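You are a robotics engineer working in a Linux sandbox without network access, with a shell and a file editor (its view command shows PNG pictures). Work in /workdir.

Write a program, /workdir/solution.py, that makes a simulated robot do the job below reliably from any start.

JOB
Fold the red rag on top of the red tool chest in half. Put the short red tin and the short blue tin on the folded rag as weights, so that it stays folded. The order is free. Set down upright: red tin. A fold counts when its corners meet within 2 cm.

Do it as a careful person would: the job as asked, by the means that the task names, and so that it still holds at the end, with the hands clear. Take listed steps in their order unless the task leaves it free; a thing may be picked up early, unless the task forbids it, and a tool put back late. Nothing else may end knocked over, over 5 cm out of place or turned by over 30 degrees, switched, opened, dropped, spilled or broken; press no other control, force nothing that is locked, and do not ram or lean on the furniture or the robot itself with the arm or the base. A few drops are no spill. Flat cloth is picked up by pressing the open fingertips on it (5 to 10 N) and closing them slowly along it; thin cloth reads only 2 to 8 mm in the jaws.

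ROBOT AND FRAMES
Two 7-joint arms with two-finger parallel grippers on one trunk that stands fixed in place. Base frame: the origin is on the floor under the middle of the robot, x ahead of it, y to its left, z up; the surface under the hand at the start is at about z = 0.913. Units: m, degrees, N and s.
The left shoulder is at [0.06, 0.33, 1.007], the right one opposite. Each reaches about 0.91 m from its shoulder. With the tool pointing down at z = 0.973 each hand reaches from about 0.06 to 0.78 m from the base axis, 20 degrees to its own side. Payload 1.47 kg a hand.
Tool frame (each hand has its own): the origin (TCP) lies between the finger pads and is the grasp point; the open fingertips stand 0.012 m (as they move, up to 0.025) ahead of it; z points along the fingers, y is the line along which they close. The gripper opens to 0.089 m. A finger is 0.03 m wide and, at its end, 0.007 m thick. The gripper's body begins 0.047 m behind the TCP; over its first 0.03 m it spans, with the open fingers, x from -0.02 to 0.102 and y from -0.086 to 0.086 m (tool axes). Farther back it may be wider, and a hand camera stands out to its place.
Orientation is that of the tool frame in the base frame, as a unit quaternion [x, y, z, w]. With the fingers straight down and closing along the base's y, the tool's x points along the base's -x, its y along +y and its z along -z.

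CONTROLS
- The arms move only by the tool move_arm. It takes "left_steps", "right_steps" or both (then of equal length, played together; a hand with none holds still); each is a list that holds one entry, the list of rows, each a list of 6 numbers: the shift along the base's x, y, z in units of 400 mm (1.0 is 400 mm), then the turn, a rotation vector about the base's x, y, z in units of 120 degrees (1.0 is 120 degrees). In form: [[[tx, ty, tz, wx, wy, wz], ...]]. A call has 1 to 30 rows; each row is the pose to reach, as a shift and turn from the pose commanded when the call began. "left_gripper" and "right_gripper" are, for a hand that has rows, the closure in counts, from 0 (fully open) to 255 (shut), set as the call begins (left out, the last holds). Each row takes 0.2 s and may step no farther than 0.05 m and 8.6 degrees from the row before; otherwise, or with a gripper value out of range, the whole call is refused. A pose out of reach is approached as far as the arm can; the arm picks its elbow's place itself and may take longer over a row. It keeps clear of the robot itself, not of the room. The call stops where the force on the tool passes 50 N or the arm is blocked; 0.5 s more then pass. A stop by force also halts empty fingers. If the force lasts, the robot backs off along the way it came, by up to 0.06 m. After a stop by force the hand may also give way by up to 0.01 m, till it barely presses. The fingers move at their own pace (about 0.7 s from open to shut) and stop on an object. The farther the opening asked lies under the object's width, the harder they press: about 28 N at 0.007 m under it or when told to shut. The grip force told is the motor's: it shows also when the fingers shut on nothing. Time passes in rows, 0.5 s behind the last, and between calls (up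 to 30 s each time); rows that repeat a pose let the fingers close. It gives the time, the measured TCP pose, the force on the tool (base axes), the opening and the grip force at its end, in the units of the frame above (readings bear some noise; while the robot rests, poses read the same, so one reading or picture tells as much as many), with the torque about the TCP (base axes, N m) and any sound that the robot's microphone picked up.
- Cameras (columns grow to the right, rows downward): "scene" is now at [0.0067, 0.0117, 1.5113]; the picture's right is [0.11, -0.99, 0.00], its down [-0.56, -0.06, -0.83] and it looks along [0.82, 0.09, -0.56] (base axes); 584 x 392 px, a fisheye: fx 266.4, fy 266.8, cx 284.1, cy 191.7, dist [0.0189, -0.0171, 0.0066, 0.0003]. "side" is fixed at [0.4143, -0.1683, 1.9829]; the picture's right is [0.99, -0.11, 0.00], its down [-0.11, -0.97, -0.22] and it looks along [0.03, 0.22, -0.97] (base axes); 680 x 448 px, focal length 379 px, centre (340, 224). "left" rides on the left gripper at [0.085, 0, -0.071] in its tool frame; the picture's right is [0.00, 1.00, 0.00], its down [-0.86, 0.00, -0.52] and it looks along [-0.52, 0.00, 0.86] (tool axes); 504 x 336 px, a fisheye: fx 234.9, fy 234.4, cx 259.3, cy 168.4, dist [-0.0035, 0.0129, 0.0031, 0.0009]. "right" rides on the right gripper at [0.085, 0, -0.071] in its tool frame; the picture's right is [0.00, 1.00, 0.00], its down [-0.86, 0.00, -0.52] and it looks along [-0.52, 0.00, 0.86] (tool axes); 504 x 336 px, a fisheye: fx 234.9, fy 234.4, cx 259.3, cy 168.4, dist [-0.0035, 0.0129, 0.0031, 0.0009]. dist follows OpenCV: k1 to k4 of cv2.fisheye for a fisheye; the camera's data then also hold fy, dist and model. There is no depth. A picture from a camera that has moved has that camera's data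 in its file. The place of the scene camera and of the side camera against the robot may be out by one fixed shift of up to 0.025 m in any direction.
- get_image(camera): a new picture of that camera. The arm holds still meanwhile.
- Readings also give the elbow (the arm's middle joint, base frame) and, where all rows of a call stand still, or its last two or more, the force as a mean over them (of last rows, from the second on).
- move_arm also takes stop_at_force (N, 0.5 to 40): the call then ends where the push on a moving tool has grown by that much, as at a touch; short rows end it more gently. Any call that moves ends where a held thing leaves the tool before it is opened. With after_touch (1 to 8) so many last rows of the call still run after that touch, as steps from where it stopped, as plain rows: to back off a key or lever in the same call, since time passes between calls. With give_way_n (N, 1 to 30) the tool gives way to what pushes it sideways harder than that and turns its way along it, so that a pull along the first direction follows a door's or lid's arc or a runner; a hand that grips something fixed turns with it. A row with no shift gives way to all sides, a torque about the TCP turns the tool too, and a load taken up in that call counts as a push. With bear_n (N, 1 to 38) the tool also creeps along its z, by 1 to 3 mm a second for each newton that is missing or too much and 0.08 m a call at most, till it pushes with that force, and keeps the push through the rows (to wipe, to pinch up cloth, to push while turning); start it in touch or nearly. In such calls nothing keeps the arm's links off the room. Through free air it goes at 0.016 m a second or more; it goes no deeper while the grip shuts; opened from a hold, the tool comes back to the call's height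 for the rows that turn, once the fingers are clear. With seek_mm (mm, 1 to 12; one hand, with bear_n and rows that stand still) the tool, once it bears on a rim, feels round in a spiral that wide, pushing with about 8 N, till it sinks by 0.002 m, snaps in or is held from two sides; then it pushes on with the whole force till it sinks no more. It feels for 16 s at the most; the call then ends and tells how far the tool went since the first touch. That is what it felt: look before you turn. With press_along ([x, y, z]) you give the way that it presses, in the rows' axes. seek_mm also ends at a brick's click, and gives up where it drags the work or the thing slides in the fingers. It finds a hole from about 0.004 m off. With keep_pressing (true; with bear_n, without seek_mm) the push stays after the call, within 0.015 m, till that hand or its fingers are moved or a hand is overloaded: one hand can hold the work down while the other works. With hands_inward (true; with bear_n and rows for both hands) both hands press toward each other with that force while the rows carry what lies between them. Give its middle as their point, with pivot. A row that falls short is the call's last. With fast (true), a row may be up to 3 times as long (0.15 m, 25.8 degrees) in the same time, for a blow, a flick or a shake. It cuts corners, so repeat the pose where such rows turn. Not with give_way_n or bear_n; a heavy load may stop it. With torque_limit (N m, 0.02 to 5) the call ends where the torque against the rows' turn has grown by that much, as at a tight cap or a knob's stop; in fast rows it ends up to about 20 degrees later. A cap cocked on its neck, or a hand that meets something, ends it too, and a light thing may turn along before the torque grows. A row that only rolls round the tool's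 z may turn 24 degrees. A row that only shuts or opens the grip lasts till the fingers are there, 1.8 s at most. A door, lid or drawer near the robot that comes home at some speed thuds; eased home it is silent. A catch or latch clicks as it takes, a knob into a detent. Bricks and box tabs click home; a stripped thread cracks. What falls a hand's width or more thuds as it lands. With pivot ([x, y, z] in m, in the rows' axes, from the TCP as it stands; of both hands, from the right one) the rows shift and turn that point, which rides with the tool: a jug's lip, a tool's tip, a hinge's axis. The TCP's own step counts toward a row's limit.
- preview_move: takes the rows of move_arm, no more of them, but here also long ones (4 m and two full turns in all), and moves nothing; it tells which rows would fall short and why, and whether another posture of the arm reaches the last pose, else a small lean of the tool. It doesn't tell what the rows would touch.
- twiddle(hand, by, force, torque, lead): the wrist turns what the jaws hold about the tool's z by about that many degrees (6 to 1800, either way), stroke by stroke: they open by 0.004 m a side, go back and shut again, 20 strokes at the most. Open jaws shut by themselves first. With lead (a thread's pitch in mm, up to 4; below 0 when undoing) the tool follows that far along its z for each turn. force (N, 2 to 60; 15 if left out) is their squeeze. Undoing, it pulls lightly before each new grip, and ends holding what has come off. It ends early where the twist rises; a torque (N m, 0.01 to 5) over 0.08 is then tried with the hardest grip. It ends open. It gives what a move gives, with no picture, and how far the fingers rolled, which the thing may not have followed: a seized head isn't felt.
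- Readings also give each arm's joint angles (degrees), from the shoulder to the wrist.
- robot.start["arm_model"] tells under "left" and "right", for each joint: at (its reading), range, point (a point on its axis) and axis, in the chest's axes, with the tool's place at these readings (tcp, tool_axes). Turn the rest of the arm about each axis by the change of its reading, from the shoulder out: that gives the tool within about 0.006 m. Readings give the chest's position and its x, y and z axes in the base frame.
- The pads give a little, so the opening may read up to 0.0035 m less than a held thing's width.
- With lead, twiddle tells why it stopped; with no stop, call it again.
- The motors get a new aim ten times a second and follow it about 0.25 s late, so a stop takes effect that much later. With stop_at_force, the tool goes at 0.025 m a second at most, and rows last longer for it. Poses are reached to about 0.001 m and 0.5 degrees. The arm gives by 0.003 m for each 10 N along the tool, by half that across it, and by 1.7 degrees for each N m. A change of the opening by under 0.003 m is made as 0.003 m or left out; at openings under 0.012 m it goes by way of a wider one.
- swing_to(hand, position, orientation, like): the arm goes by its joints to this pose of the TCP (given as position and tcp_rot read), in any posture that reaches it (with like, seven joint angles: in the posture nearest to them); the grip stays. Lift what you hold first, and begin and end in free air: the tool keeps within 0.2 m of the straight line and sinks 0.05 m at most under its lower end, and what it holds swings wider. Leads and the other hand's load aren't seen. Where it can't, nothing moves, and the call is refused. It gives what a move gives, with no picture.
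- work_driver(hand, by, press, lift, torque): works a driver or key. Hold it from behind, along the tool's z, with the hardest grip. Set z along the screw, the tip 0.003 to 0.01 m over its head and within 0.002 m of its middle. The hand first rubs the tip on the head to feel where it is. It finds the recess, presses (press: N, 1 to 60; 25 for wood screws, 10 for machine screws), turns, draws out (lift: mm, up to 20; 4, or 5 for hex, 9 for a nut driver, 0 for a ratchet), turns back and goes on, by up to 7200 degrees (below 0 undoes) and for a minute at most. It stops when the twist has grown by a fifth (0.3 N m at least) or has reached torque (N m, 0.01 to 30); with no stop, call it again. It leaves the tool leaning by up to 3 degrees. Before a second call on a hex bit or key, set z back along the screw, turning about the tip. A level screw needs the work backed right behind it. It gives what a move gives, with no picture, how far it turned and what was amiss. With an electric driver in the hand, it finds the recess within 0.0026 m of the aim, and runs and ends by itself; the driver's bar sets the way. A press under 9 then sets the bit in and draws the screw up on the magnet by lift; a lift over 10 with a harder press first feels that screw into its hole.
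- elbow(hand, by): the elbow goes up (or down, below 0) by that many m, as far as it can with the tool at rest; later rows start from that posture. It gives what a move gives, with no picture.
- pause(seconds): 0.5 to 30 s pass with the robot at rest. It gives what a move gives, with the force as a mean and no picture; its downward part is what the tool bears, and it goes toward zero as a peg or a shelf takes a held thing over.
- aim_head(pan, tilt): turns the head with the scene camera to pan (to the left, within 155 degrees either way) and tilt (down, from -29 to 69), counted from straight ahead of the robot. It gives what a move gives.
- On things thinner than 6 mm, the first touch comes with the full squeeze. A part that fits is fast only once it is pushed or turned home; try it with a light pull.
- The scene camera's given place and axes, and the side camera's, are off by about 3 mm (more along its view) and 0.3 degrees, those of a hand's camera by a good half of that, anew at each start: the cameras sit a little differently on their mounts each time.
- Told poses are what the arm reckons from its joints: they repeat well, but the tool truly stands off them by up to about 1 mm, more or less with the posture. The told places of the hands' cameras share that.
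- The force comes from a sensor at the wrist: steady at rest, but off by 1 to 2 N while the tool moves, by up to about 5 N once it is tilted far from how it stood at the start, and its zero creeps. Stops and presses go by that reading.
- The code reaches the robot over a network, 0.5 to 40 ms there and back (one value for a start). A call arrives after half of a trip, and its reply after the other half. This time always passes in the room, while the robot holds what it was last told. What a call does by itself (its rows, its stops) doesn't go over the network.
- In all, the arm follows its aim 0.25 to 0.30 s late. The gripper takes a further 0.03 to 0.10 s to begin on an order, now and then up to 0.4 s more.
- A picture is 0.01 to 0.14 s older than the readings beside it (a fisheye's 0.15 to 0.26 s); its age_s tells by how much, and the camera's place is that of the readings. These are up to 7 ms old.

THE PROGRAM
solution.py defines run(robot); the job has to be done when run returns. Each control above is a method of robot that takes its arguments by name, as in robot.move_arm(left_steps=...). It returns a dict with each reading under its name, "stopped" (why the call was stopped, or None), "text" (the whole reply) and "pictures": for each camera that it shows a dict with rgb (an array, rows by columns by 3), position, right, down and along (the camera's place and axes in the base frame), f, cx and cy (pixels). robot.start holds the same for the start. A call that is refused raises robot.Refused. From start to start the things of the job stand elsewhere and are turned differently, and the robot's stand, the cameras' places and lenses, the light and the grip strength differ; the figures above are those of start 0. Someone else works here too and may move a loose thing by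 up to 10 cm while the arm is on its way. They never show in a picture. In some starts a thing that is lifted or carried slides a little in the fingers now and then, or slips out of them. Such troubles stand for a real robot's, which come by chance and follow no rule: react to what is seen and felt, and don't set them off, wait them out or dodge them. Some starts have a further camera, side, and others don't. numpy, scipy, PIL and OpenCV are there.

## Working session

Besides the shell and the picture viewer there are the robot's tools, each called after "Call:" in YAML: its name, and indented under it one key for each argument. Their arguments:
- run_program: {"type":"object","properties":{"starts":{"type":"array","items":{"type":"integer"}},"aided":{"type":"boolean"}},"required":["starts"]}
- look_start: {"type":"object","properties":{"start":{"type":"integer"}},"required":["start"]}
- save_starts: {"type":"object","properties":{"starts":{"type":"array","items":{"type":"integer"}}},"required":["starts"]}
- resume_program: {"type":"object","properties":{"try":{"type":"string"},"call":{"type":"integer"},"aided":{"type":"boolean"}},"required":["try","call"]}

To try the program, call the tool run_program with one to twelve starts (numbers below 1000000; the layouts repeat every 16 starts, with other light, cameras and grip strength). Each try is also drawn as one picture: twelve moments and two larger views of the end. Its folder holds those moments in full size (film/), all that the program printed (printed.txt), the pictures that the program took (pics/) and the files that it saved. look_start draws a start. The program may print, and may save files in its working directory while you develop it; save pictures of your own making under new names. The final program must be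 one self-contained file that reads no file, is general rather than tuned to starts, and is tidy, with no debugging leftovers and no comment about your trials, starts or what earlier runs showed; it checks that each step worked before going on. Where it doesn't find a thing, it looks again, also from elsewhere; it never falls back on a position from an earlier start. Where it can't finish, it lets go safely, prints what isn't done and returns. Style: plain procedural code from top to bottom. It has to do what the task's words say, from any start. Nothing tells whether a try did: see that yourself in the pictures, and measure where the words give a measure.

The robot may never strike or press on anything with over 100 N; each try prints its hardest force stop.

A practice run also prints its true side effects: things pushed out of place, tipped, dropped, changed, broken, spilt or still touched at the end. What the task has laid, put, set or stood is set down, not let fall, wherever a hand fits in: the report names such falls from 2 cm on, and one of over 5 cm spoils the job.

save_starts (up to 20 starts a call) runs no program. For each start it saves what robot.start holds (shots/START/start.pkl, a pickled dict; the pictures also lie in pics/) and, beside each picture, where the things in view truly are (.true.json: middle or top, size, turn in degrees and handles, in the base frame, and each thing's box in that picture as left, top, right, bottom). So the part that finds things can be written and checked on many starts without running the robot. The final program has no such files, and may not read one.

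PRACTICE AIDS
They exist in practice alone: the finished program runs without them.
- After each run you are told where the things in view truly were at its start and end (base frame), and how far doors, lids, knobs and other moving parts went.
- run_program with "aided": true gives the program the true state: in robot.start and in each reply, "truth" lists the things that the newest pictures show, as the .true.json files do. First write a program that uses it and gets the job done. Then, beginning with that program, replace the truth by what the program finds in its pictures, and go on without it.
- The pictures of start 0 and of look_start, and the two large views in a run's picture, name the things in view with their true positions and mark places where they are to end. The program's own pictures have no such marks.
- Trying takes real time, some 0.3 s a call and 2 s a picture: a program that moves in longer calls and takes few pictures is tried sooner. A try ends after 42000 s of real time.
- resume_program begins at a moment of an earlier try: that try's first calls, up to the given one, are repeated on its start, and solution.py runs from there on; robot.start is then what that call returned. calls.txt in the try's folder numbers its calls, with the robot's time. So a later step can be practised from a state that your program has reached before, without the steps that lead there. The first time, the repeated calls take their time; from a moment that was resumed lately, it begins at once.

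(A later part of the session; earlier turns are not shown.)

```bash
cd /workdir; cat > tr.py <<'E'
import json,glob,pickle,sys
def truth(s):
    T={}
    for f in glob.glob(f'shots/{s}/pics/*.true.json'):
        d=json.load(open(f))
        d=d if isinstance(d,list) else d.get('things',d)
        for t in d: T.setdefault(t['name'],t)
    return T
if __name__=='__main__':
  for s in range(20):
    d=pickle.load(open(f'shots/{s}/start.pkl','rb'))
    print(s,list(d['pictures']),d['left_position'],d['right_position'],d['chest position'],d['head pan, tilt'])
    for n,t in truth(s).items():
        if 'hex' in n: continue
        print('   ',{k:v for k,v in t.items() if k not in('box','handles')})
E
python3 tr.py
```

```text
0 ['scene', 'right', 'left', 'side'] [0.3264, 0.2161, 1.2268] [0.3878, -0.055, 1.2239] [-0.0, 0.0001, 1.0071] [6.1, 34.1]
    {'name': 'shop rag', 'centre': [0.569, -0.051, 0.914], 'corners': [[0.476, -0.241, 0.914], [0.761, -0.14, 0.914], [0.665, 0.149, 0.914], [0.38, 0.048, 0.914]], 'top_z': 0.916, 'own_corners': [[0.665, 0.149, 0.914], [0.38, 0.048, 0.914], [0.476, -0.241, 0.914], [0.761, -0.14, 0.914]], 'lies_open': 1.0}
    {'name': "mechanic's chest top", 'top': [0.57, 0.1, 0.913], 'size': [0.66, 0.4], 'yaw': -90.0}
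    {'name': 'paste tin', 'centre': [0.683, 0.319, 0.948], 'size': [0.068, 0.068, 0.07], 'yaw': -74.0, 'tilt': 0, 'foot_top_z': [0.913, 0.983]}
    {'name': 'tips tin', 'centre': [0.418, 0.42, 0.938], 'size': [0.058, 0.058, 0.05], 'yaw': 65.0, 'tilt': 0, 'foot_top_z': [0.913, 0.963]}
    {'name': 'wax tin', 'centre': [0.53, 0.411, 0.943], 'size': [0.048, 0.048, 0.06], 'yaw': 180.0, 'tilt': 0, 'foot_top_z': [0.913, 0.973]}
    {'name': 'mechanic chest wrenches drawer', 'centre': [0.496, 0.1, 0.836], 'moves': 'slides', 'axis': [-1.0, 0.0, 0.0], 'now': 0.0, 'shut_open': [0.0, 0.344]}
1 ['scene', 'right', 'left', 'side'] [0.3431, 0.189, 1.1671] [0.3792, -0.097, 1.2026] [0.0001, -0.0, 1.0071] [17.9, 49.9]
    {'name': 'shop rag', 'centre': [0.569, -0.101, 0.914], 'corners': [[0.476, -0.291, 0.914], [0.761, -0.19, 0.914], [0.665, 0.099, 0.914], [0.38, -0.002, 0.914]], 'top_z': 0.916, 'own_corners': [[0.665, 0.099, 0.914], [0.38, -0.002, 0.914], [0.476, -0.291, 0.914], [0.761, -0.19, 0.914]], 'lies_open': 1.0}
    {'name': "mechanic's chest top", 'top': [0.57, 0.05, 0.913], 'size': [0.66, 0.4], 'yaw': -90.0}
    {'name': 'paste tin', 'centre': [0.401, 0.363, 0.948], 'size': [0.068, 0.068, 0.07], 'yaw': -100.0, 'tilt': 0, 'foot_top_z': [0.913, 0.983]}
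    {'name': 'tips tin', 'centre': [0.769, 0.361, 0.938], 'size': [0.058, 0.058, 0.05], 'yaw': -4.0, 'tilt': 0, 'foot_top_z': [0.913, 0.963]}
    {'name': 'wax tin', 'centre': [0.61, 0.33, 0.943], 'size': [0.048, 0.048, 0.06], 'yaw': 180.0, 'tilt': 0, 'foot_top_z': [0.913, 0.973]}
    {'name': 'mechanic chest wrenches drawer', 'centre': [0.496, 0.05, 0.836], 'moves': 'slides', 'axis': [-1.0, 0.0, 0.0], 'now': 0.0, 'shut_open': [0.0, 0.344]}
2 ['scene', 'right', 'left', 'side'] [0.3473, 0.1819, 1.2312] [0.3644, -0.1435, 1.1945] [-0.0001, -0.0, 1.007] [-1.1, 59.5]
    {'name': 'shop rag', 'centre': [0.569, -0.051, 0.914], 'corners': [[0.476, -0.241, 0.914], [0.761, -0.14, 0.914], [0.665, 0.149, 0.914], [0.38, 0.048, 0.914]], 'top_z': 0.916, 'own_corners': [[0.665, 0.149, 0.914], [0.38, 0.048, 0.914], [0.476, -0.241, 0.914], [0.761, -0.14, 0.914]], 'lies_open': 1.0}
    {'name': "mechanic's chest top", 'top': [0.57, 0.1, 0.913], 'size': [0.66, 0.4], 'yaw': -90.0}
    {'name': 'paste tin', 'centre': [0.526, 0.225, 0.948], 'size': [0.068, 0.068, 0.07], 'yaw': 21.0, 'tilt': 0, 'foot_top_z': [0.913, 0.983]}
    {'name': 'tips tin', 'centre': [0.671, 0.225, 0.938], 'size': [0.058, 0.058, 0.05], 'yaw': 174.0, 'tilt': 0, 'foot_top_z': [0.913, 0.963]}
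    {'name': 'mechanic chest wrenches drawer', 'centre': [0.496, 0.1, 0.836], 'moves': 'slides', 'axis': [-1.0, 0.0, 0.0], 'now': 0.0, 'shut_open': [0.0, 0.344]}
    {'name': 'wax tin', 'centre': [0.602, 0.38, 0.943], 'size': [0.048, 0.048, 0.06], 'yaw': 180.0, 'tilt': 0, 'foot_top_z': [0.913, 0.973]}
3 ['scene', 'right', 'left', 'side'] [0.3514, 0.173, 1.2047] [0.3797, -0.0961, 1.1865] [-0.0001, 0.0001, 1.007] [23.9, 56.5]
    {'name': 'shop rag', 'centre': [0.519, -0.101, 0.914], 'corners': [[0.426, -0.291, 0.914], [0.711, -0.19, 0.914], [0.615, 0.099, 0.914], [0.33, -0.002, 0.914]], 'top_z': 0.916, 'own_corners': [[0.615, 0.099, 0.914], [0.33, -0.002, 0.914], [0.426, -0.291, 0.914], [0.711, -0.19, 0.914]], 'lies_open': 1.0}
    {'name': "mechanic's chest top", 'top': [0.52, 0.05, 0.913], 'size': [0.66, 0.4], 'yaw': -90.0}
    {'name': 'paste tin', 'centre': [0.677, 0.201, 0.948], 'size': [0.068, 0.068, 0.07], 'yaw': 113.0, 'tilt': 90, 'foot_top_z': [0.903, 0.993]}
    {'name': 'tips tin', 'centre': [0.69, 0.131, 0.938], 'size': [0.058, 0.058, 0.05], 'yaw': 175.0, 'tilt': 0, 'foot_top_z': [0.913, 0.963]}
    {'name': 'mechanic chest wrenches drawer', 'centre': [0.446, 0.05, 0.836], 'moves': 'slides', 'axis': [-1.0, 0.0, 0.0], 'now': 0.0, 'shut_open': [0.0, 0.344]}
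    {'name': 'wax tin', 'centre': [0.613, 0.33, 0.943], 'size': [0.048, 0.048, 0.06], 'yaw': 180.0, 'tilt': 0, 'foot_top_z': [0.913, 0.973]}
4 ['scene', 'right', 'left', 'side'] [0.3317, 0.2082, 1.2217] [0.3756, -0.1102, 1.2138] [-0.0, 0.0002, 1.0071] [1.7, 27.4]
    {'name': 'shop rag', 'centre': [0.569, -0.001, 0.914], 'corners': [[0.476, -0.191, 0.914], [0.761, -0.09, 0.914], [0.665, 0.199, 0.914], [0.38, 0.098, 0.914]], 'top_z': 0.916, 'own_corners': [[0.665, 0.199, 0.914], [0.38, 0.098, 0.914], [0.476, -0.191, 0.914], [0.761, -0.09, 0.914]], 'lies_open': 1.0}
    {'name': "mechanic's chest top", 'top': [0.57, 0.15, 0.913], 'size': [0.66, 0.4], 'yaw': -90.0}
    {'name': 'paste tin', 'centre': [0.561, 0.349, 0.948], 'size': [0.068, 0.068, 0.07], 'yaw': -77.0, 'tilt': 0, 'foot_top_z': [0.913, 0.983]}
    {'name': 'tips tin', 'centre': [0.772, 0.252, 0.938], 'size': [0.058, 0.058, 0.05], 'yaw': 144.0, 'tilt': 0, 'foot_top_z': [0.913, 0.963]}
    {'name': 'mechanic chest wrenches drawer', 'centre': [0.496, 0.15, 0.836], 'moves': 'slides', 'axis': [-1.0, 0.0, 0.0], 'now': 0.0, 'shut_open': [0.0, 0.344]}
5 ['scene', 'right', 'left', 'side'] [0.3795, 0.2653, 1.1701] [0.3787, -0.0976, 1.1902] [-0.0, -0.0, 1.0069] [8.4, 55.9]
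    {'name': 'shop rag', 'centre': [0.519, -0.051, 0.914], 'corners': [[0.426, -0.241, 0.914], [0.711, -0.14, 0.914], [0.615, 0.149, 0.914], [0.33, 0.048, 0.914]], 'top_z': 0.916, 'own_corners': [[0.615, 0.149, 0.914], [0.33, 0.048, 0.914], [0.426, -0.241, 0.914], [0.711, -0.14, 0.914]], 'lies_open': 1.0}
    {'name': "mechanic's chest top", 'top': [0.52, 0.1, 0.913], 'size': [0.66, 0.4], 'yaw': -90.0}
    {'name': 'paste tin', 'centre': [0.359, 0.359, 0.948], 'size': [0.068, 0.068, 0.07], 'yaw': -14.0, 'tilt': 0, 'foot_top_z': [0.913, 0.983]}
    {'name': 'tips tin', 'centre': [0.563, 0.229, 0.938], 'size': [0.058, 0.058, 0.05], 'yaw': -129.0, 'tilt': 0, 'foot_top_z': [0.913, 0.963]}
    {'name': 'wax tin', 'centre': [0.48, 0.44, 0.943], 'size': [0.048, 0.048, 0.06], 'yaw': 180.0, 'tilt': 0, 'foot_top_z': [0.913, 0.973]}
    {'name': 'mechanic chest wrenches drawer', 'centre': [0.446, 0.1, 0.836], 'moves': 'slides', 'axis': [-1.0, 0.0, 0.0], 'now': 0.0, 'shut_open': [0.0, 0.344]}
    {'name': 'mechanic chest sockets drawer', 'centre': [0.446, 0.1, 0.761], 'moves': 'slides', 'axis': [-1.0, 0.0, 0.0], 'now': 0.0, 'shut_open': [0.0, 0.344]}
6 ['scene', 'right', 'left', 'side'] [0.3272, 0.2156, 1.2089] [0.3802, -0.0933, 1.1821] [0.0, 0.0, 1.007] [-5.6, 62.2]
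    {'name': 'shop rag', 'centre': [0.569, -0.001, 0.914], 'corners': [[0.476, -0.191, 0.914], [0.761, -0.09, 0.914], [0.665, 0.199, 0.914], [0.38, 0.098, 0.914]], 'top_z': 0.916, 'own_corners': [[0.665, 0.199, 0.914], [0.38, 0.098, 0.914], [0.476, -0.191, 0.914], [0.761, -0.09, 0.914]], 'lies_open': 1.0}
    {'name': "mechanic's chest top", 'top': [0.57, 0.15, 0.913], 'size': [0.66, 0.4], 'yaw': -90.0}
    {'name': 'paste tin', 'centre': [0.648, 0.272, 0.948], 'size': [0.068, 0.068, 0.07], 'yaw': 154.0, 'tilt': 0, 'foot_top_z': [0.913, 0.983]}
    {'name': 'tips tin', 'centre': [0.57, 0.407, 0.938], 'size': [0.058, 0.058, 0.05], 'yaw': 49.0, 'tilt': 0, 'foot_top_z': [0.913, 0.963]}
    {'name': 'mechanic chest wrenches drawer', 'centre': [0.496, 0.15, 0.836], 'moves': 'slides', 'axis': [-1.0, 0.0, 0.0], 'now': 0.0, 'shut_open': [0.0, 0.344]}
7 ['scene', 'right', 'left', 'side'] [0.3456, 0.1841, 1.1769] [0.3783, -0.101, 1.1486] [-0.0, -0.0, 1.0069] [1.0, 27.6]
    {'name': 'shop rag', 'centre': [0.569, -0.101, 0.914], 'corners': [[0.476, -0.291, 0.914], [0.761, -0.189, 0.914], [0.665, 0.099, 0.914], [0.38, -0.002, 0.914]], 'top_z': 0.916, 'own_corners': [[0.665, 0.099, 0.914], [0.38, -0.002, 0.914], [0.476, -0.291, 0.914], [0.761, -0.189, 0.914]], 'lies_open': 1.0}
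    {'name': "mechanic's chest top", 'top': [0.57, 0.05, 0.913], 'size': [0.66, 0.4], 'yaw': -90.0}
    {'name': 'paste tin', 'centre': [0.584, 0.32, 0.948], 'size': [0.068, 0.068, 0.07], 'yaw': -125.0, 'tilt': 0, 'foot_top_z': [0.913, 0.983]}
    {'name': 'tips tin', 'centre': [0.754, 0.176, 0.938], 'size': [0.058, 0.058, 0.05], 'yaw': -124.0, 'tilt': 0, 'foot_top_z': [0.913, 0.963]}
    {'name': 'mechanic chest wrenches drawer', 'centre': [0.496, 0.05, 0.836], 'moves': 'slides', 'axis': [-1.0, 0.0, 0.0], 'now': 0.0, 'shut_open': [0.0, 0.344]}
    {'name': 'mechanic chest sockets drawer', 'centre': [0.496, 0.05, 0.761], 'moves': 'slides', 'axis': [-1.0, 0.0, 0.0], 'now': 0.0, 'shut_open': [0.0, 0.344]}
    {'name': 'wax tin', 'centre': [0.694, 0.33, 0.943], 'size': [0.048, 0.048, 0.06], 'yaw': 180.0, 'tilt': 0, 'foot_top_z': [0.913, 0.973]}
8 ['scene', 'right', 'left', 'side'] [0.3231, 0.2217, 1.2456] [0.3691, -0.1311, 1.1887] [-0.0001, -0.0001, 1.007] [26.3, 30.0]
    {'name': 'shop rag', 'centre': [0.519, -0.051, 0.914], 'corners': [[0.426, -0.241, 0.914], [0.711, -0.14, 0.914], [0.615, 0.149, 0.914], [0.33, 0.048, 0.914]], 'top_z': 0.916, 'own_corners': [[0.615, 0.149, 0.914], [0.33, 0.048, 0.914], [0.426, -0.241, 0.914], [0.711, -0.14, 0.914]], 'lies_open': 1.0}
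    {'name': "mechanic's chest top", 'top': [0.52, 0.1, 0.913], 'size': [0.66, 0.4], 'yaw': -90.0}
    {'name': 'paste tin', 'centre': [0.381, 0.284, 0.948], 'size': [0.068, 0.068, 0.07], 'yaw': -68.0, 'tilt': 0, 'foot_top_z': [0.913, 0.983]}
    {'name': 'tips tin', 'centre': [0.664, 0.244, 0.938], 'size': [0.058, 0.058, 0.05], 'yaw': 163.0, 'tilt': 0, 'foot_top_z': [0.913, 0.963]}
    {'name': 'mechanic chest wrenches drawer', 'centre': [0.446, 0.1, 0.836], 'moves': 'slides', 'axis': [-1.0, 0.0, 0.0], 'now': 0.0, 'shut_open': [0.0, 0.344]}
    {'name': 'wax tin', 'centre': [0.581, 0.38, 0.943], 'size': [0.048, 0.048, 0.06], 'yaw': 180.0, 'tilt': 0, 'foot_top_z': [0.913, 0.973]}
9 ['scene', 'right', 'left', 'side'] [0.3559, 0.1624, 1.1746] [0.3638, -0.1445, 1.2107] [0.0, -0.0001, 1.0071] [-2.0, 61.3]
    {'name': 'shop rag', 'centre': [0.569, -0.101, 0.914], 'corners': [[0.476, -0.291, 0.914], [0.761, -0.19, 0.914], [0.665, 0.099, 0.914], [0.38, -0.002, 0.914]], 'top_z': 0.916, 'own_corners': [[0.665, 0.099, 0.914], [0.38, -0.002, 0.914], [0.476, -0.291, 0.914], [0.761, -0.19, 0.914]], 'lies_open': 1.0}
    {'name': "mechanic's chest top", 'top': [0.57, 0.05, 0.913], 'size': [0.66, 0.4], 'yaw': -90.0}
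    {'name': 'paste tin', 'centre': [0.444, 0.193, 0.948], 'size': [0.068, 0.068, 0.07], 'yaw': 33.0, 'tilt': 0, 'foot_top_z': [0.913, 0.983]}
    {'name': 'tips tin', 'centre': [0.617, 0.3, 0.938], 'size': [0.058, 0.058, 0.05], 'yaw': 177.0, 'tilt': 0, 'foot_top_z': [0.913, 0.963]}
    {'name': 'wax tin', 'centre': [0.53, 0.284, 0.943], 'size': [0.048, 0.048, 0.06], 'yaw': 180.0, 'tilt': 0, 'foot_top_z': [0.913, 0.973]}
    {'name': 'mechanic chest wrenches drawer', 'centre': [0.496, 0.05, 0.836], 'moves': 'slides', 'axis': [-1.0, 0.0, 0.0], 'now': 0.0, 'shut_open': [0.0, 0.344]}
10 ['scene', 'right', 'left', 'side'] [0.3843, 0.2579, 1.1611] [0.3186, -0.0363, 1.1508] [0.0, -0.0001, 1.0069] [1.2, 41.0]
    {'name': 'shop rag', 'centre': [0.519, -0.001, 0.914], 'corners': [[0.426, -0.191, 0.914], [0.711, -0.089, 0.914], [0.615, 0.199, 0.914], [0.33, 0.098, 0.914]], 'top_z': 0.916, 'own_corners': [[0.615, 0.199, 0.914], [0.33, 0.098, 0.914], [0.426, -0.191, 0.914], [0.711, -0.089, 0.914]], 'lies_open': 1.0}
    {'name': "mechanic's chest top", 'top': [0.52, 0.15, 0.913], 'size': [0.66, 0.4], 'yaw': -90.0}
    {'name': 'paste tin', 'centre': [0.345, 0.391, 0.948], 'size': [0.068, 0.068, 0.07], 'yaw': 58.0, 'tilt': 0, 'foot_top_z': [0.913, 0.983]}
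    {'name': 'tips tin', 'centre': [0.671, 0.272, 0.938], 'size': [0.058, 0.058, 0.05], 'yaw': 41.0, 'tilt': 0, 'foot_top_z': [0.913, 0.963]}
    {'name': 'wax tin', 'centre': [0.48, 0.397, 0.943], 'size': [0.048, 0.048, 0.06], 'yaw': 180.0, 'tilt': 0, 'foot_top_z': [0.913, 0.973]}
    {'name': 'mechanic chest wrenches drawer', 'centre': [0.446, 0.15, 0.836], 'moves': 'slides', 'axis': [-1.0, 0.0, 0.0], 'now': 0.0, 'shut_open': [0.0, 0.344]}
    {'name': 'mechanic chest sockets drawer', 'centre': [0.446, 0.15, 0.761], 'moves': 'slides', 'axis': [-1.0, 0.0, 0.0], 'now': 0.0, 'shut_open': [0.0, 0.344]}
11 ['scene', 'right', 'left', 'side'] [0.3405, 0.1926, 1.2473] [0.3654, -0.141, 1.1561] [-0.0, 0.0, 1.0069] [4.9, 40.5]
    {'name': 'shop rag', 'centre': [0.569, -0.101, 0.914], 'corners': [[0.476, -0.291, 0.914], [0.761, -0.19, 0.914], [0.665, 0.099, 0.914], [0.38, -0.002, 0.914]], 'top_z': 0.916, 'own_corners': [[0.665, 0.099, 0.914], [0.38, -0.002, 0.914], [0.476, -0.291, 0.914], [0.761, -0.19, 0.914]], 'lies_open': 1.0}
    {'name': "mechanic's chest top", 'top': [0.57, 0.05, 0.913], 'size': [0.66, 0.4], 'yaw': -90.0}
    {'name': 'paste tin', 'centre': [0.403, 0.15, 0.948], 'size': [0.068, 0.068, 0.07], 'yaw': 51.0, 'tilt': 0, 'foot_top_z': [0.913, 0.983]}
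    {'name': 'tips tin', 'centre': [0.62, 0.218, 0.938], 'size': [0.058, 0.058, 0.05], 'yaw': -111.0, 'tilt': 0, 'foot_top_z': [0.913, 0.963]}
    {'name': 'mechanic chest wrenches drawer', 'centre': [0.496, 0.05, 0.836], 'moves': 'slides', 'axis': [-1.0, 0.0, 0.0], 'now': 0.0, 'shut_open': [0.0, 0.344]}
12 ['scene', 'right', 'left', 'side'] [0.3315, 0.2084, 1.2465] [0.3741, -0.1162, 1.1774] [-0.0001, -0.0003, 1.007] [-8.2, 68.3]
    {'name': 'shop rag', 'centre': [0.569, -0.101, 0.914], 'corners': [[0.476, -0.291, 0.914], [0.761, -0.189, 0.914], [0.665, 0.099, 0.914], [0.38, -0.002, 0.914]], 'top_z': 0.916, 'own_corners': [[0.665, 0.099, 0.914], [0.38, -0.002, 0.914], [0.476, -0.291, 0.914], [0.761, -0.189, 0.914]], 'lies_open': 1.0}
    {'name': "mechanic's chest top", 'top': [0.57, 0.05, 0.913], 'size': [0.66, 0.4], 'yaw': -90.0}
    {'name': 'paste tin', 'centre': [0.418, 0.212, 0.948], 'size': [0.068, 0.068, 0.07], 'yaw': -168.0, 'tilt': 0, 'foot_top_z': [0.913, 0.983]}
    {'name': 'tips tin', 'centre': [0.588, 0.325, 0.938], 'size': [0.058, 0.058, 0.05], 'yaw': 173.0, 'tilt': 0, 'foot_top_z': [0.913, 0.963]}
    {'name': 'wax tin', 'centre': [0.431, 0.33, 0.943], 'size': [0.048, 0.048, 0.06], 'yaw': 180.0, 'tilt': 0, 'foot_top_z': [0.913, 0.973]}
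    {'name': 'mechanic chest wrenches drawer', 'centre': [0.496, 0.05, 0.836], 'moves': 'slides', 'axis': [-1.0, 0.0, 0.0], 'now': 0.0, 'shut_open': [0.0, 0.344]}
13 ['scene', 'right', 'left', 'side'] [0.3368, 0.1992, 1.2008] [0.3844, -0.0733, 1.2152] [-0.0001, 0.0, 1.0071] [-2.7, 65.5]
    {'name': 'shop rag', 'centre': [0.569, -0.051, 0.914], 'corners': [[0.476, -0.241, 0.914], [0.761, -0.14, 0.914], [0.665, 0.149, 0.914], [0.38, 0.048, 0.914]], 'top_z': 0.916, 'own_corners': [[0.665, 0.149, 0.914], [0.38, 0.048, 0.914], [0.476, -0.241, 0.914], [0.761, -0.14, 0.914]], 'lies_open': 1.0}
    {'name': "mechanic's chest top", 'top': [0.57, 0.1, 0.913], 'size': [0.66, 0.4], 'yaw': -90.0}
    {'name': 'paste tin', 'centre': [0.528, 0.296, 0.948], 'size': [0.068, 0.068, 0.07], 'yaw': 109.0, 'tilt': 0, 'foot_top_z': [0.913, 0.983]}
    {'name': 'tips tin', 'centre': [0.638, 0.318, 0.938], 'size': [0.058, 0.058, 0.05], 'yaw': 123.0, 'tilt': 0, 'foot_top_z': [0.913, 0.963]}
    {'name': 'wax tin', 'centre': [0.436, 0.38, 0.943], 'size': [0.048, 0.048, 0.06], 'yaw': 180.0, 'tilt': 0, 'foot_top_z': [0.913, 0.973]}
    {'name': 'mechanic chest wrenches drawer', 'centre': [0.496, 0.1, 0.836], 'moves': 'slides', 'axis': [-1.0, 0.0, 0.0], 'now': 0.0, 'shut_open': [0.0, 0.344]}
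14 ['scene', 'right', 'left', 'side'] [0.3282, 0.2125, 1.168] [0.3824, -0.0836, 1.1753] [0.0001, -0.0002, 1.0071] [-11.5, 39.1]
    {'name': 'shop rag', 'centre': [0.519, -0.051, 0.914], 'corners': [[0.426, -0.241, 0.914], [0.711, -0.14, 0.914], [0.615, 0.149, 0.914], [0.33, 0.048, 0.914]], 'top_z': 0.916, 'own_corners': [[0.615, 0.149, 0.914], [0.33, 0.048, 0.914], [0.426, -0.241, 0.914], [0.711, -0.14, 0.914]], 'lies_open': 1.0}
    {'name': "mechanic's chest top", 'top': [0.52, 0.1, 0.913], 'size': [0.66, 0.4], 'yaw': -90.0}
    {'name': 'paste tin', 'centre': [0.542, 0.199, 0.948], 'size': [0.068, 0.068, 0.07], 'yaw': -63.0, 'tilt': 0, 'foot_top_z': [0.913, 0.983]}
    {'name': 'tips tin', 'centre': [0.517, 0.389, 0.938], 'size': [0.058, 0.058, 0.05], 'yaw': -18.0, 'tilt': 0, 'foot_top_z': [0.913, 0.963]}
    {'name': 'wax tin', 'centre': [0.376, 0.38, 0.943], 'size': [0.048, 0.048, 0.06], 'yaw': 180.0, 'tilt': 0, 'foot_top_z': [0.913, 0.973]}
    {'name': 'mechanic chest wrenches drawer', 'centre': [0.446, 0.1, 0.836], 'moves': 'slides', 'axis': [-1.0, 0.0, 0.0], 'now': 0.0, 'shut_open': [0.0, 0.344]}
    {'name': 'mechanic chest sockets drawer', 'centre': [0.446, 0.1, 0.761], 'moves': 'slides', 'axis': [-1.0, 0.0, 0.0], 'now': 0.0, 'shut_open': [0.0, 0.344]}
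15 ['scene', 'right', 'left', 'side'] [0.297, 0.2551, 1.2177] [0.3189, -0.0308, 1.1581] [0.0, 0.0001, 1.0072] [21.8, 63.6]
    {'name': 'shop rag', 'centre': [0.569, -0.001, 0.914], 'corners': [[0.476, -0.191, 0.914], [0.761, -0.089, 0.914], [0.665, 0.199, 0.914], [0.38, 0.098, 0.914]], 'top_z': 0.916, 'own_corners': [[0.665, 0.199, 0.914], [0.38, 0.098, 0.914], [0.476, -0.191, 0.914], [0.761, -0.089, 0.914]], 'lies_open': 1.0}
    {'name': "mechanic's chest top", 'top': [0.57, 0.15, 0.913], 'size': [0.66, 0.4], 'yaw': -90.0}
    {'name': 'paste tin', 'centre': [0.486, 0.426, 0.948], 'size': [0.068, 0.068, 0.07], 'yaw': 150.0, 'tilt': 0, 'foot_top_z': [0.913, 0.983]}
    {'name': 'tips tin', 'centre': [0.731, 0.291, 0.938], 'size': [0.058, 0.058, 0.05], 'yaw': 135.0, 'tilt': 0, 'foot_top_z': [0.913, 0.963]}
    {'name': 'mechanic chest wrenches drawer', 'centre': [0.496, 0.15, 0.836], 'moves': 'slides', 'axis': [-1.0, 0.0, 0.0], 'now': 0.0, 'shut_open': [0.0, 0.344]}
    {'name': 'wax tin', 'centre': [0.58, 0.43, 0.943], 'size': [0.048, 0.048, 0.06], 'yaw': 180.0, 'tilt': 0, 'foot_top_z': [0.913, 0.973]}
16 ['scene', 'right', 'left', 'side'] [0.3073, 0.2417, 1.1751] [0.3174, -0.0448, 1.1523] [-0.0001, 0.0, 1.007] [-7.4, 26.9]
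    {'name': 'shop rag', 'centre': [0.569, -0.051, 0.914], 'corners': [[0.476, -0.241, 0.914], [0.761, -0.139, 0.914], [0.665, 0.149, 0.914], [0.38, 0.048, 0.914]], 'top_z': 0.916, 'own_corners': [[0.665, 0.149, 0.914], [0.38, 0.048, 0.914], [0.476, -0.241, 0.914], [0.761, -0.139, 0.914]], 'lies_open': 1.0}
    {'name': "mechanic's chest top", 'top': [0.57, 0.1, 0.913], 'size': [0.66, 0.4], 'yaw': -90.0}
    {'name': 'paste tin', 'centre': [0.683, 0.319, 0.948], 'size': [0.068, 0.068, 0.07], 'yaw': -74.0, 'tilt': 0, 'foot_top_z': [0.913, 0.983]}
    {'name': 'tips tin', 'centre': [0.418, 0.42, 0.938], 'size': [0.058, 0.058, 0.05], 'yaw': 66.0, 'tilt': 0, 'foot_top_z': [0.913, 0.963]}
    {'name': 'wax tin', 'centre': [0.53, 0.411, 0.943], 'size': [0.048, 0.048, 0.06], 'yaw': 180.0, 'tilt': 0, 'foot_top_z': [0.913, 0.973]}
    {'name': 'mechanic chest wrenches drawer', 'centre': [0.496, 0.1, 0.836], 'moves': 'slides', 'axis': [-1.0, 0.0, 0.0], 'now': 0.0, 'shut_open': [0.0, 0.344]}
17 ['scene', 'right', 'left', 'side'] [0.3413, 0.1936, 1.2344] [0.3757, -0.1096, 1.2378] [-0.0, 0.0, 1.0069] [10.5, 60.3]
    {'name': 'shop rag', 'centre': [0.569, -0.101, 0.914], 'corners': [[0.476, -0.291, 0.914], [0.761, -0.19, 0.914], [0.665, 0.099, 0.914], [0.38, -0.002, 0.914]], 'top_z': 0.916, 'own_corners': [[0.665, 0.099, 0.914], [0.38, -0.002, 0.914], [0.476, -0.291, 0.914], [0.761, -0.19, 0.914]], 'lies_open': 1.0}
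    {'name': "mechanic's chest top", 'top': [0.57, 0.05, 0.913], 'size': [0.66, 0.4], 'yaw': -90.0}
    {'name': 'paste tin', 'centre': [0.401, 0.363, 0.948], 'size': [0.068, 0.068, 0.07], 'yaw': -100.0, 'tilt': 0, 'foot_top_z': [0.913, 0.983]}
    {'name': 'tips tin', 'centre': [0.769, 0.361, 0.938], 'size': [0.058, 0.058, 0.05], 'yaw': -4.0, 'tilt': 0, 'foot_top_z': [0.913, 0.963]}
    {'name': 'wax tin', 'centre': [0.61, 0.33, 0.943], 'size': [0.048, 0.048, 0.06], 'yaw': 180.0, 'tilt': 0, 'foot_top_z': [0.913, 0.973]}
    {'name': 'mechanic chest wrenches drawer', 'centre': [0.496, 0.05, 0.836], 'moves': 'slides', 'axis': [-1.0, 0.0, 0.0], 'now': 0.0, 'shut_open': [0.0, 0.344]}
18 ['scene', 'right', 'left', 'side'] [0.35, 0.1753, 1.2213] [0.3819, -0.0845, 1.1431] [-0.0001, 0.0001, 1.007] [-11.1, 65.2]
    {'name': 'shop rag', 'centre': [0.569, -0.051, 0.914], 'corners': [[0.476, -0.241, 0.914], [0.761, -0.139, 0.914], [0.665, 0.149, 0.914], [0.38, 0.048, 0.914]], 'top_z': 0.916, 'own_corners': [[0.665, 0.149, 0.914], [0.38, 0.048, 0.914], [0.476, -0.241, 0.914], [0.761, -0.139, 0.914]], 'lies_open': 1.0}
    {'name': "mechanic's chest top", 'top': [0.57, 0.1, 0.913], 'size': [0.66, 0.4], 'yaw': -90.0}
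    {'name': 'paste tin', 'centre': [0.526, 0.225, 0.948], 'size': [0.068, 0.068, 0.07], 'yaw': 21.0, 'tilt': 0, 'foot_top_z': [0.913, 0.983]}
    {'name': 'tips tin', 'centre': [0.671, 0.225, 0.938], 'size': [0.058, 0.058, 0.05], 'yaw': 174.0, 'tilt': 0, 'foot_top_z': [0.913, 0.963]}
    {'name': 'mechanic chest wrenches drawer', 'centre': [0.496, 0.1, 0.836], 'moves': 'slides', 'axis': [-1.0, 0.0, 0.0], 'now': 0.0, 'shut_open': [0.0, 0.344]}
    {'name': 'wax tin', 'centre': [0.602, 0.38, 0.943], 'size': [0.048, 0.048, 0.06], 'yaw': 180.0, 'tilt': 0, 'foot_top_z': [0.913, 0.973]}
    {'name': 'mechanic chest sockets drawer', 'centre': [0.496, 0.1, 0.761], 'moves': 'slides', 'axis': [-1.0, 0.0, 0.0], 'now': 0.0, 'shut_open': [0.0, 0.344]}
19 ['scene', 'right', 'left', 'side'] [0.3384, 0.1973, 1.2081] [0.3653, -0.1402, 1.2053] [-0.0001, 0.0001, 1.0071] [10.7, 50.7]
    {'name': 'shop rag', 'centre': [0.519, -0.101, 0.914], 'corners': [[0.426, -0.291, 0.914], [0.711, -0.19, 0.914], [0.615, 0.099, 0.914], [0.33, -0.002, 0.914]], 'top_z': 0.916, 'own_corners': [[0.615, 0.099, 0.914], [0.33, -0.002, 0.914], [0.426, -0.291, 0.914], [0.711, -0.19, 0.914]], 'lies_open': 1.0}
    {'name': "mechanic's chest top", 'top': [0.52, 0.05, 0.913], 'size': [0.66, 0.4], 'yaw': -90.0}
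    {'name': 'paste tin', 'centre': [0.677, 0.201, 0.948], 'size': [0.068, 0.068, 0.07], 'yaw': 113.0, 'tilt': 90, 'foot_top_z': [0.903, 0.993]}
    {'name': 'tips tin', 'centre': [0.69, 0.131, 0.938], 'size': [0.058, 0.058, 0.05], 'yaw': 175.0, 'tilt': 0, 'foot_top_z': [0.913, 0.963]}
    {'name': 'wax tin', 'centre': [0.613, 0.33, 0.943], 'size': [0.048, 0.048, 0.06], 'yaw': 180.0, 'tilt': 0, 'foot_top_z': [0.913, 0.973]}
    {'name': 'mechanic chest wrenches drawer', 'centre': [0.446, 0.05, 0.836], 'moves': 'slides', 'axis': [-1.0, 0.0, 0.0], 'now': 0.0, 'shut_open': [0.0, 0.344]}
```

```bash
cd /workdir; mkdir -p my; cat > mont.py <<'E'
import pickle,cv2,numpy as np,sys
def mont(ims,cols):
    h=max(i.shape[0] for i in ims);w=max(i.shape[1] for i in ims)
    rows=(len(ims)+cols-1)//cols
    M=np.zeros((rows*h,cols*w,3),np.uint8)
    for k,i in enumerate(ims): M[k//cols*h:k//cols*h+i.shape[0],k%cols*w:k%cols*w+i.shape[1]]=i
    return M
def save(n,i): cv2.imwrite('/workdir/my/'+n,i[...,::-1])
if __name__=='__main__':
  for cam in ['left','scene','side']:
    ims=[]
    for s in range(16):
        d=pickle.load(open(f'shots/{s}/start.pkl','rb'))
        i=d['pictures'][cam]['rgb'].copy(); cv2.putText(i,str(s),(10,30),0,1,(255,255,0),2); ims.append(i)
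    save(cam+'.png',mont(ims,4))
E
python3 mont.py
```

```text
(no output)
```

View /workdir/my/left.png

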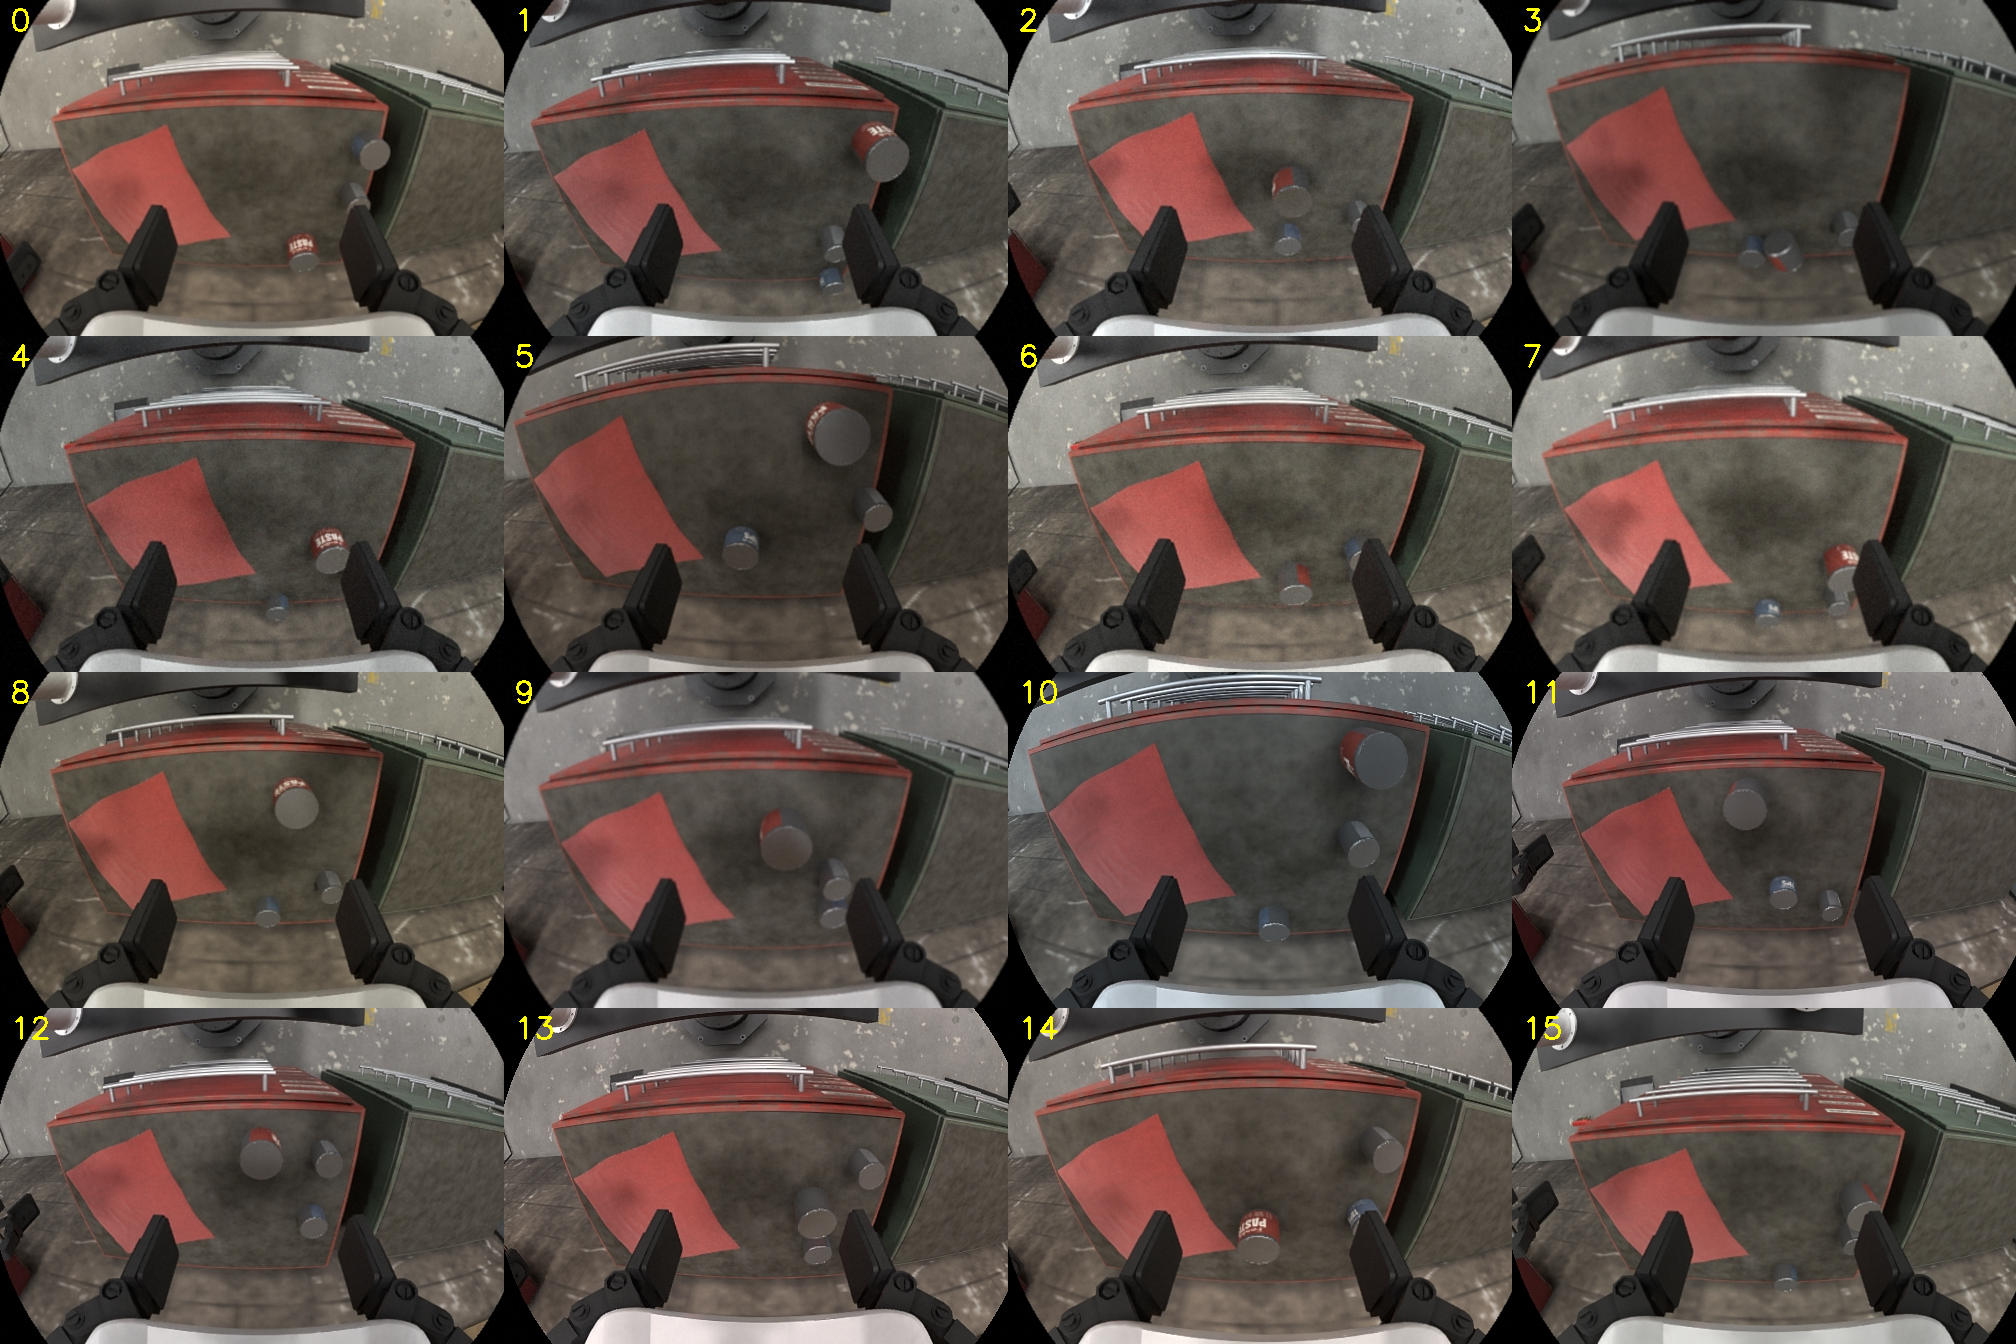

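View /workdir/my/scene.png

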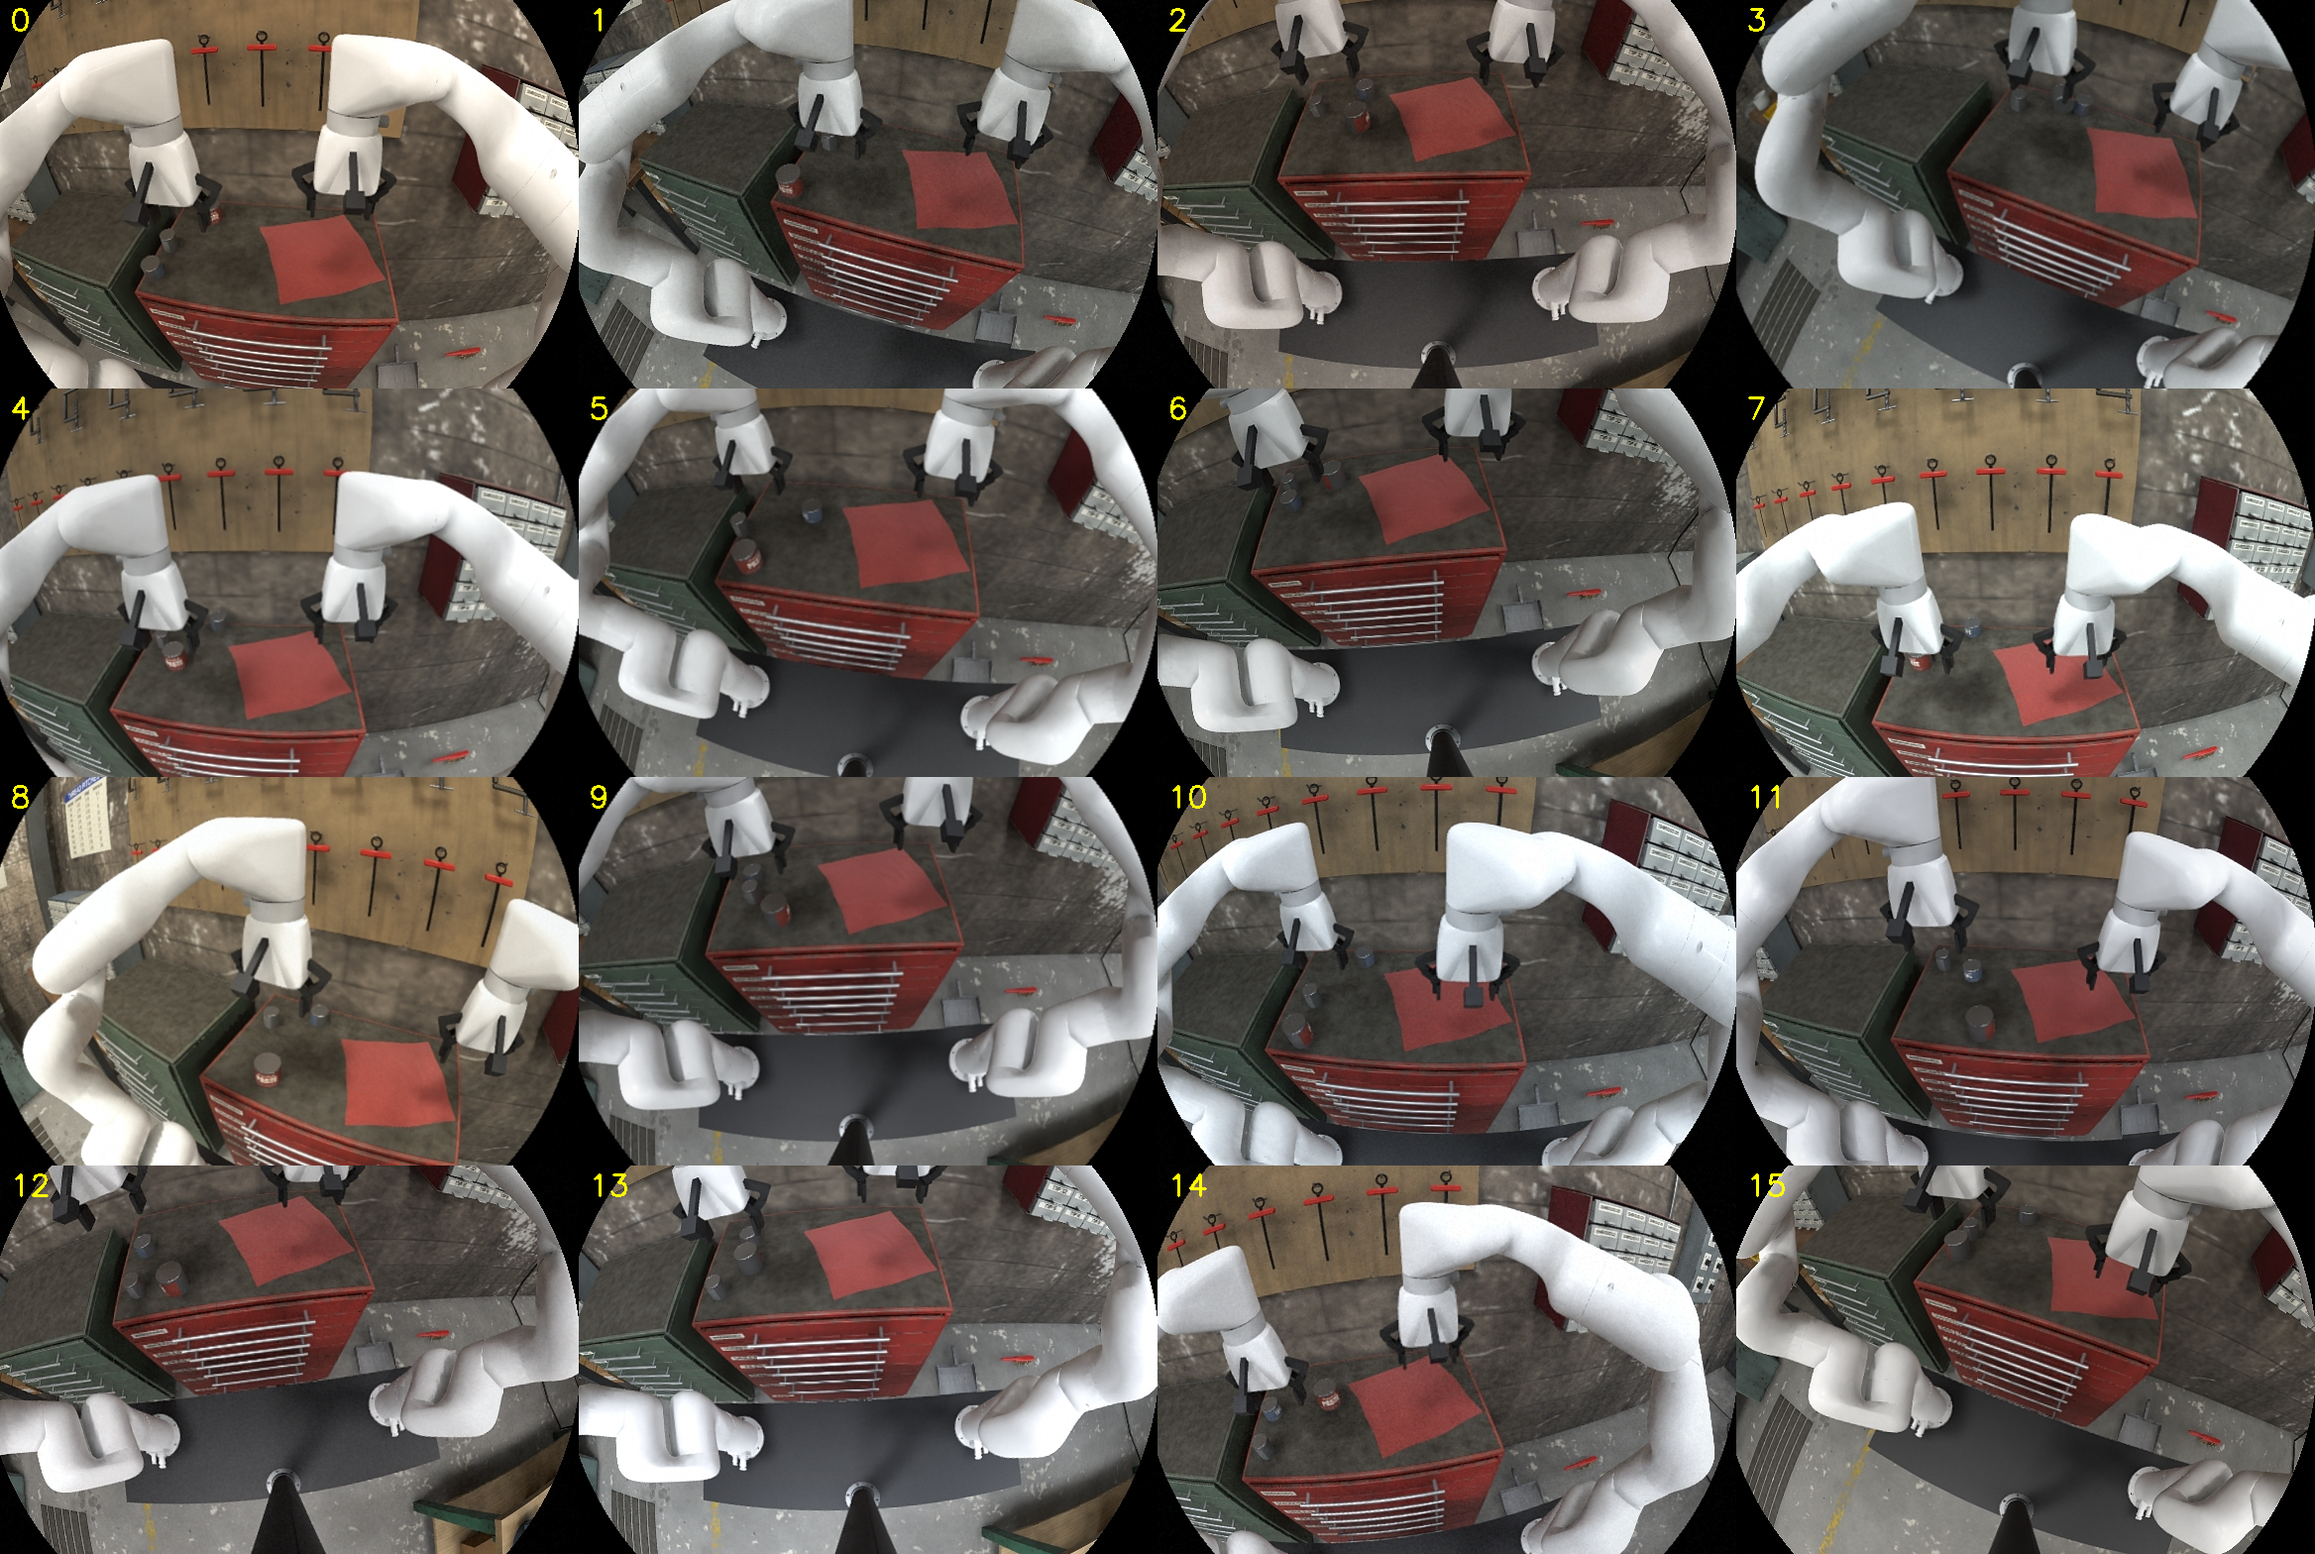

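Call:
look_start:
  start: 3

```text
time_s: 0.0
left_position: [0.3514, 0.173, 1.2047]
left_tcp_rot: [0.001, 1.0, 0.0, 0.001]
left_force: [0.0, 0.0, 0.0]
left_ft_torque: [0.0, 0.0, 0.0]
left_finger_gap: 0.0888
left_grip_force: 0.0
left_joint angles: [51.6, -23.3, -15.7, 98.9, -6.5, 103.5, -144.5]
left_elbow: [0.0279, 0.3931, 1.2959]
right_position: [0.3797, -0.0961, 1.1865]
right_tcp_rot: [0.001, 1.0, 0.0, 0.0]
right_force: [0.0, 0.0, 0.0]
right_ft_torque: [0.0, 0.0, 0.0]
right_finger_gap: 0.0888
right_grip_force: 0.1
right_joint angles: [43.1, -11.4, -5.7, 92.6, -1.2, 98.8, -142.7]
right_elbow: [0.058, -0.3389, 1.305]
chest position: [-0.0001, 0.0001, 1.007]
chest axes: [[1.0, -0.0004, 0.0], [0.0004, 1.0, 0.0], [0.0, 0.0, 1.0]]
head pan, tilt: [23.9, 56.5]
pictures: runs/002_start3/pics/000_scene.png, runs/002_start3/pics/000_right.png, runs/002_start3/pics/000_left.png, runs/002_start3/pics/000_side.png
```

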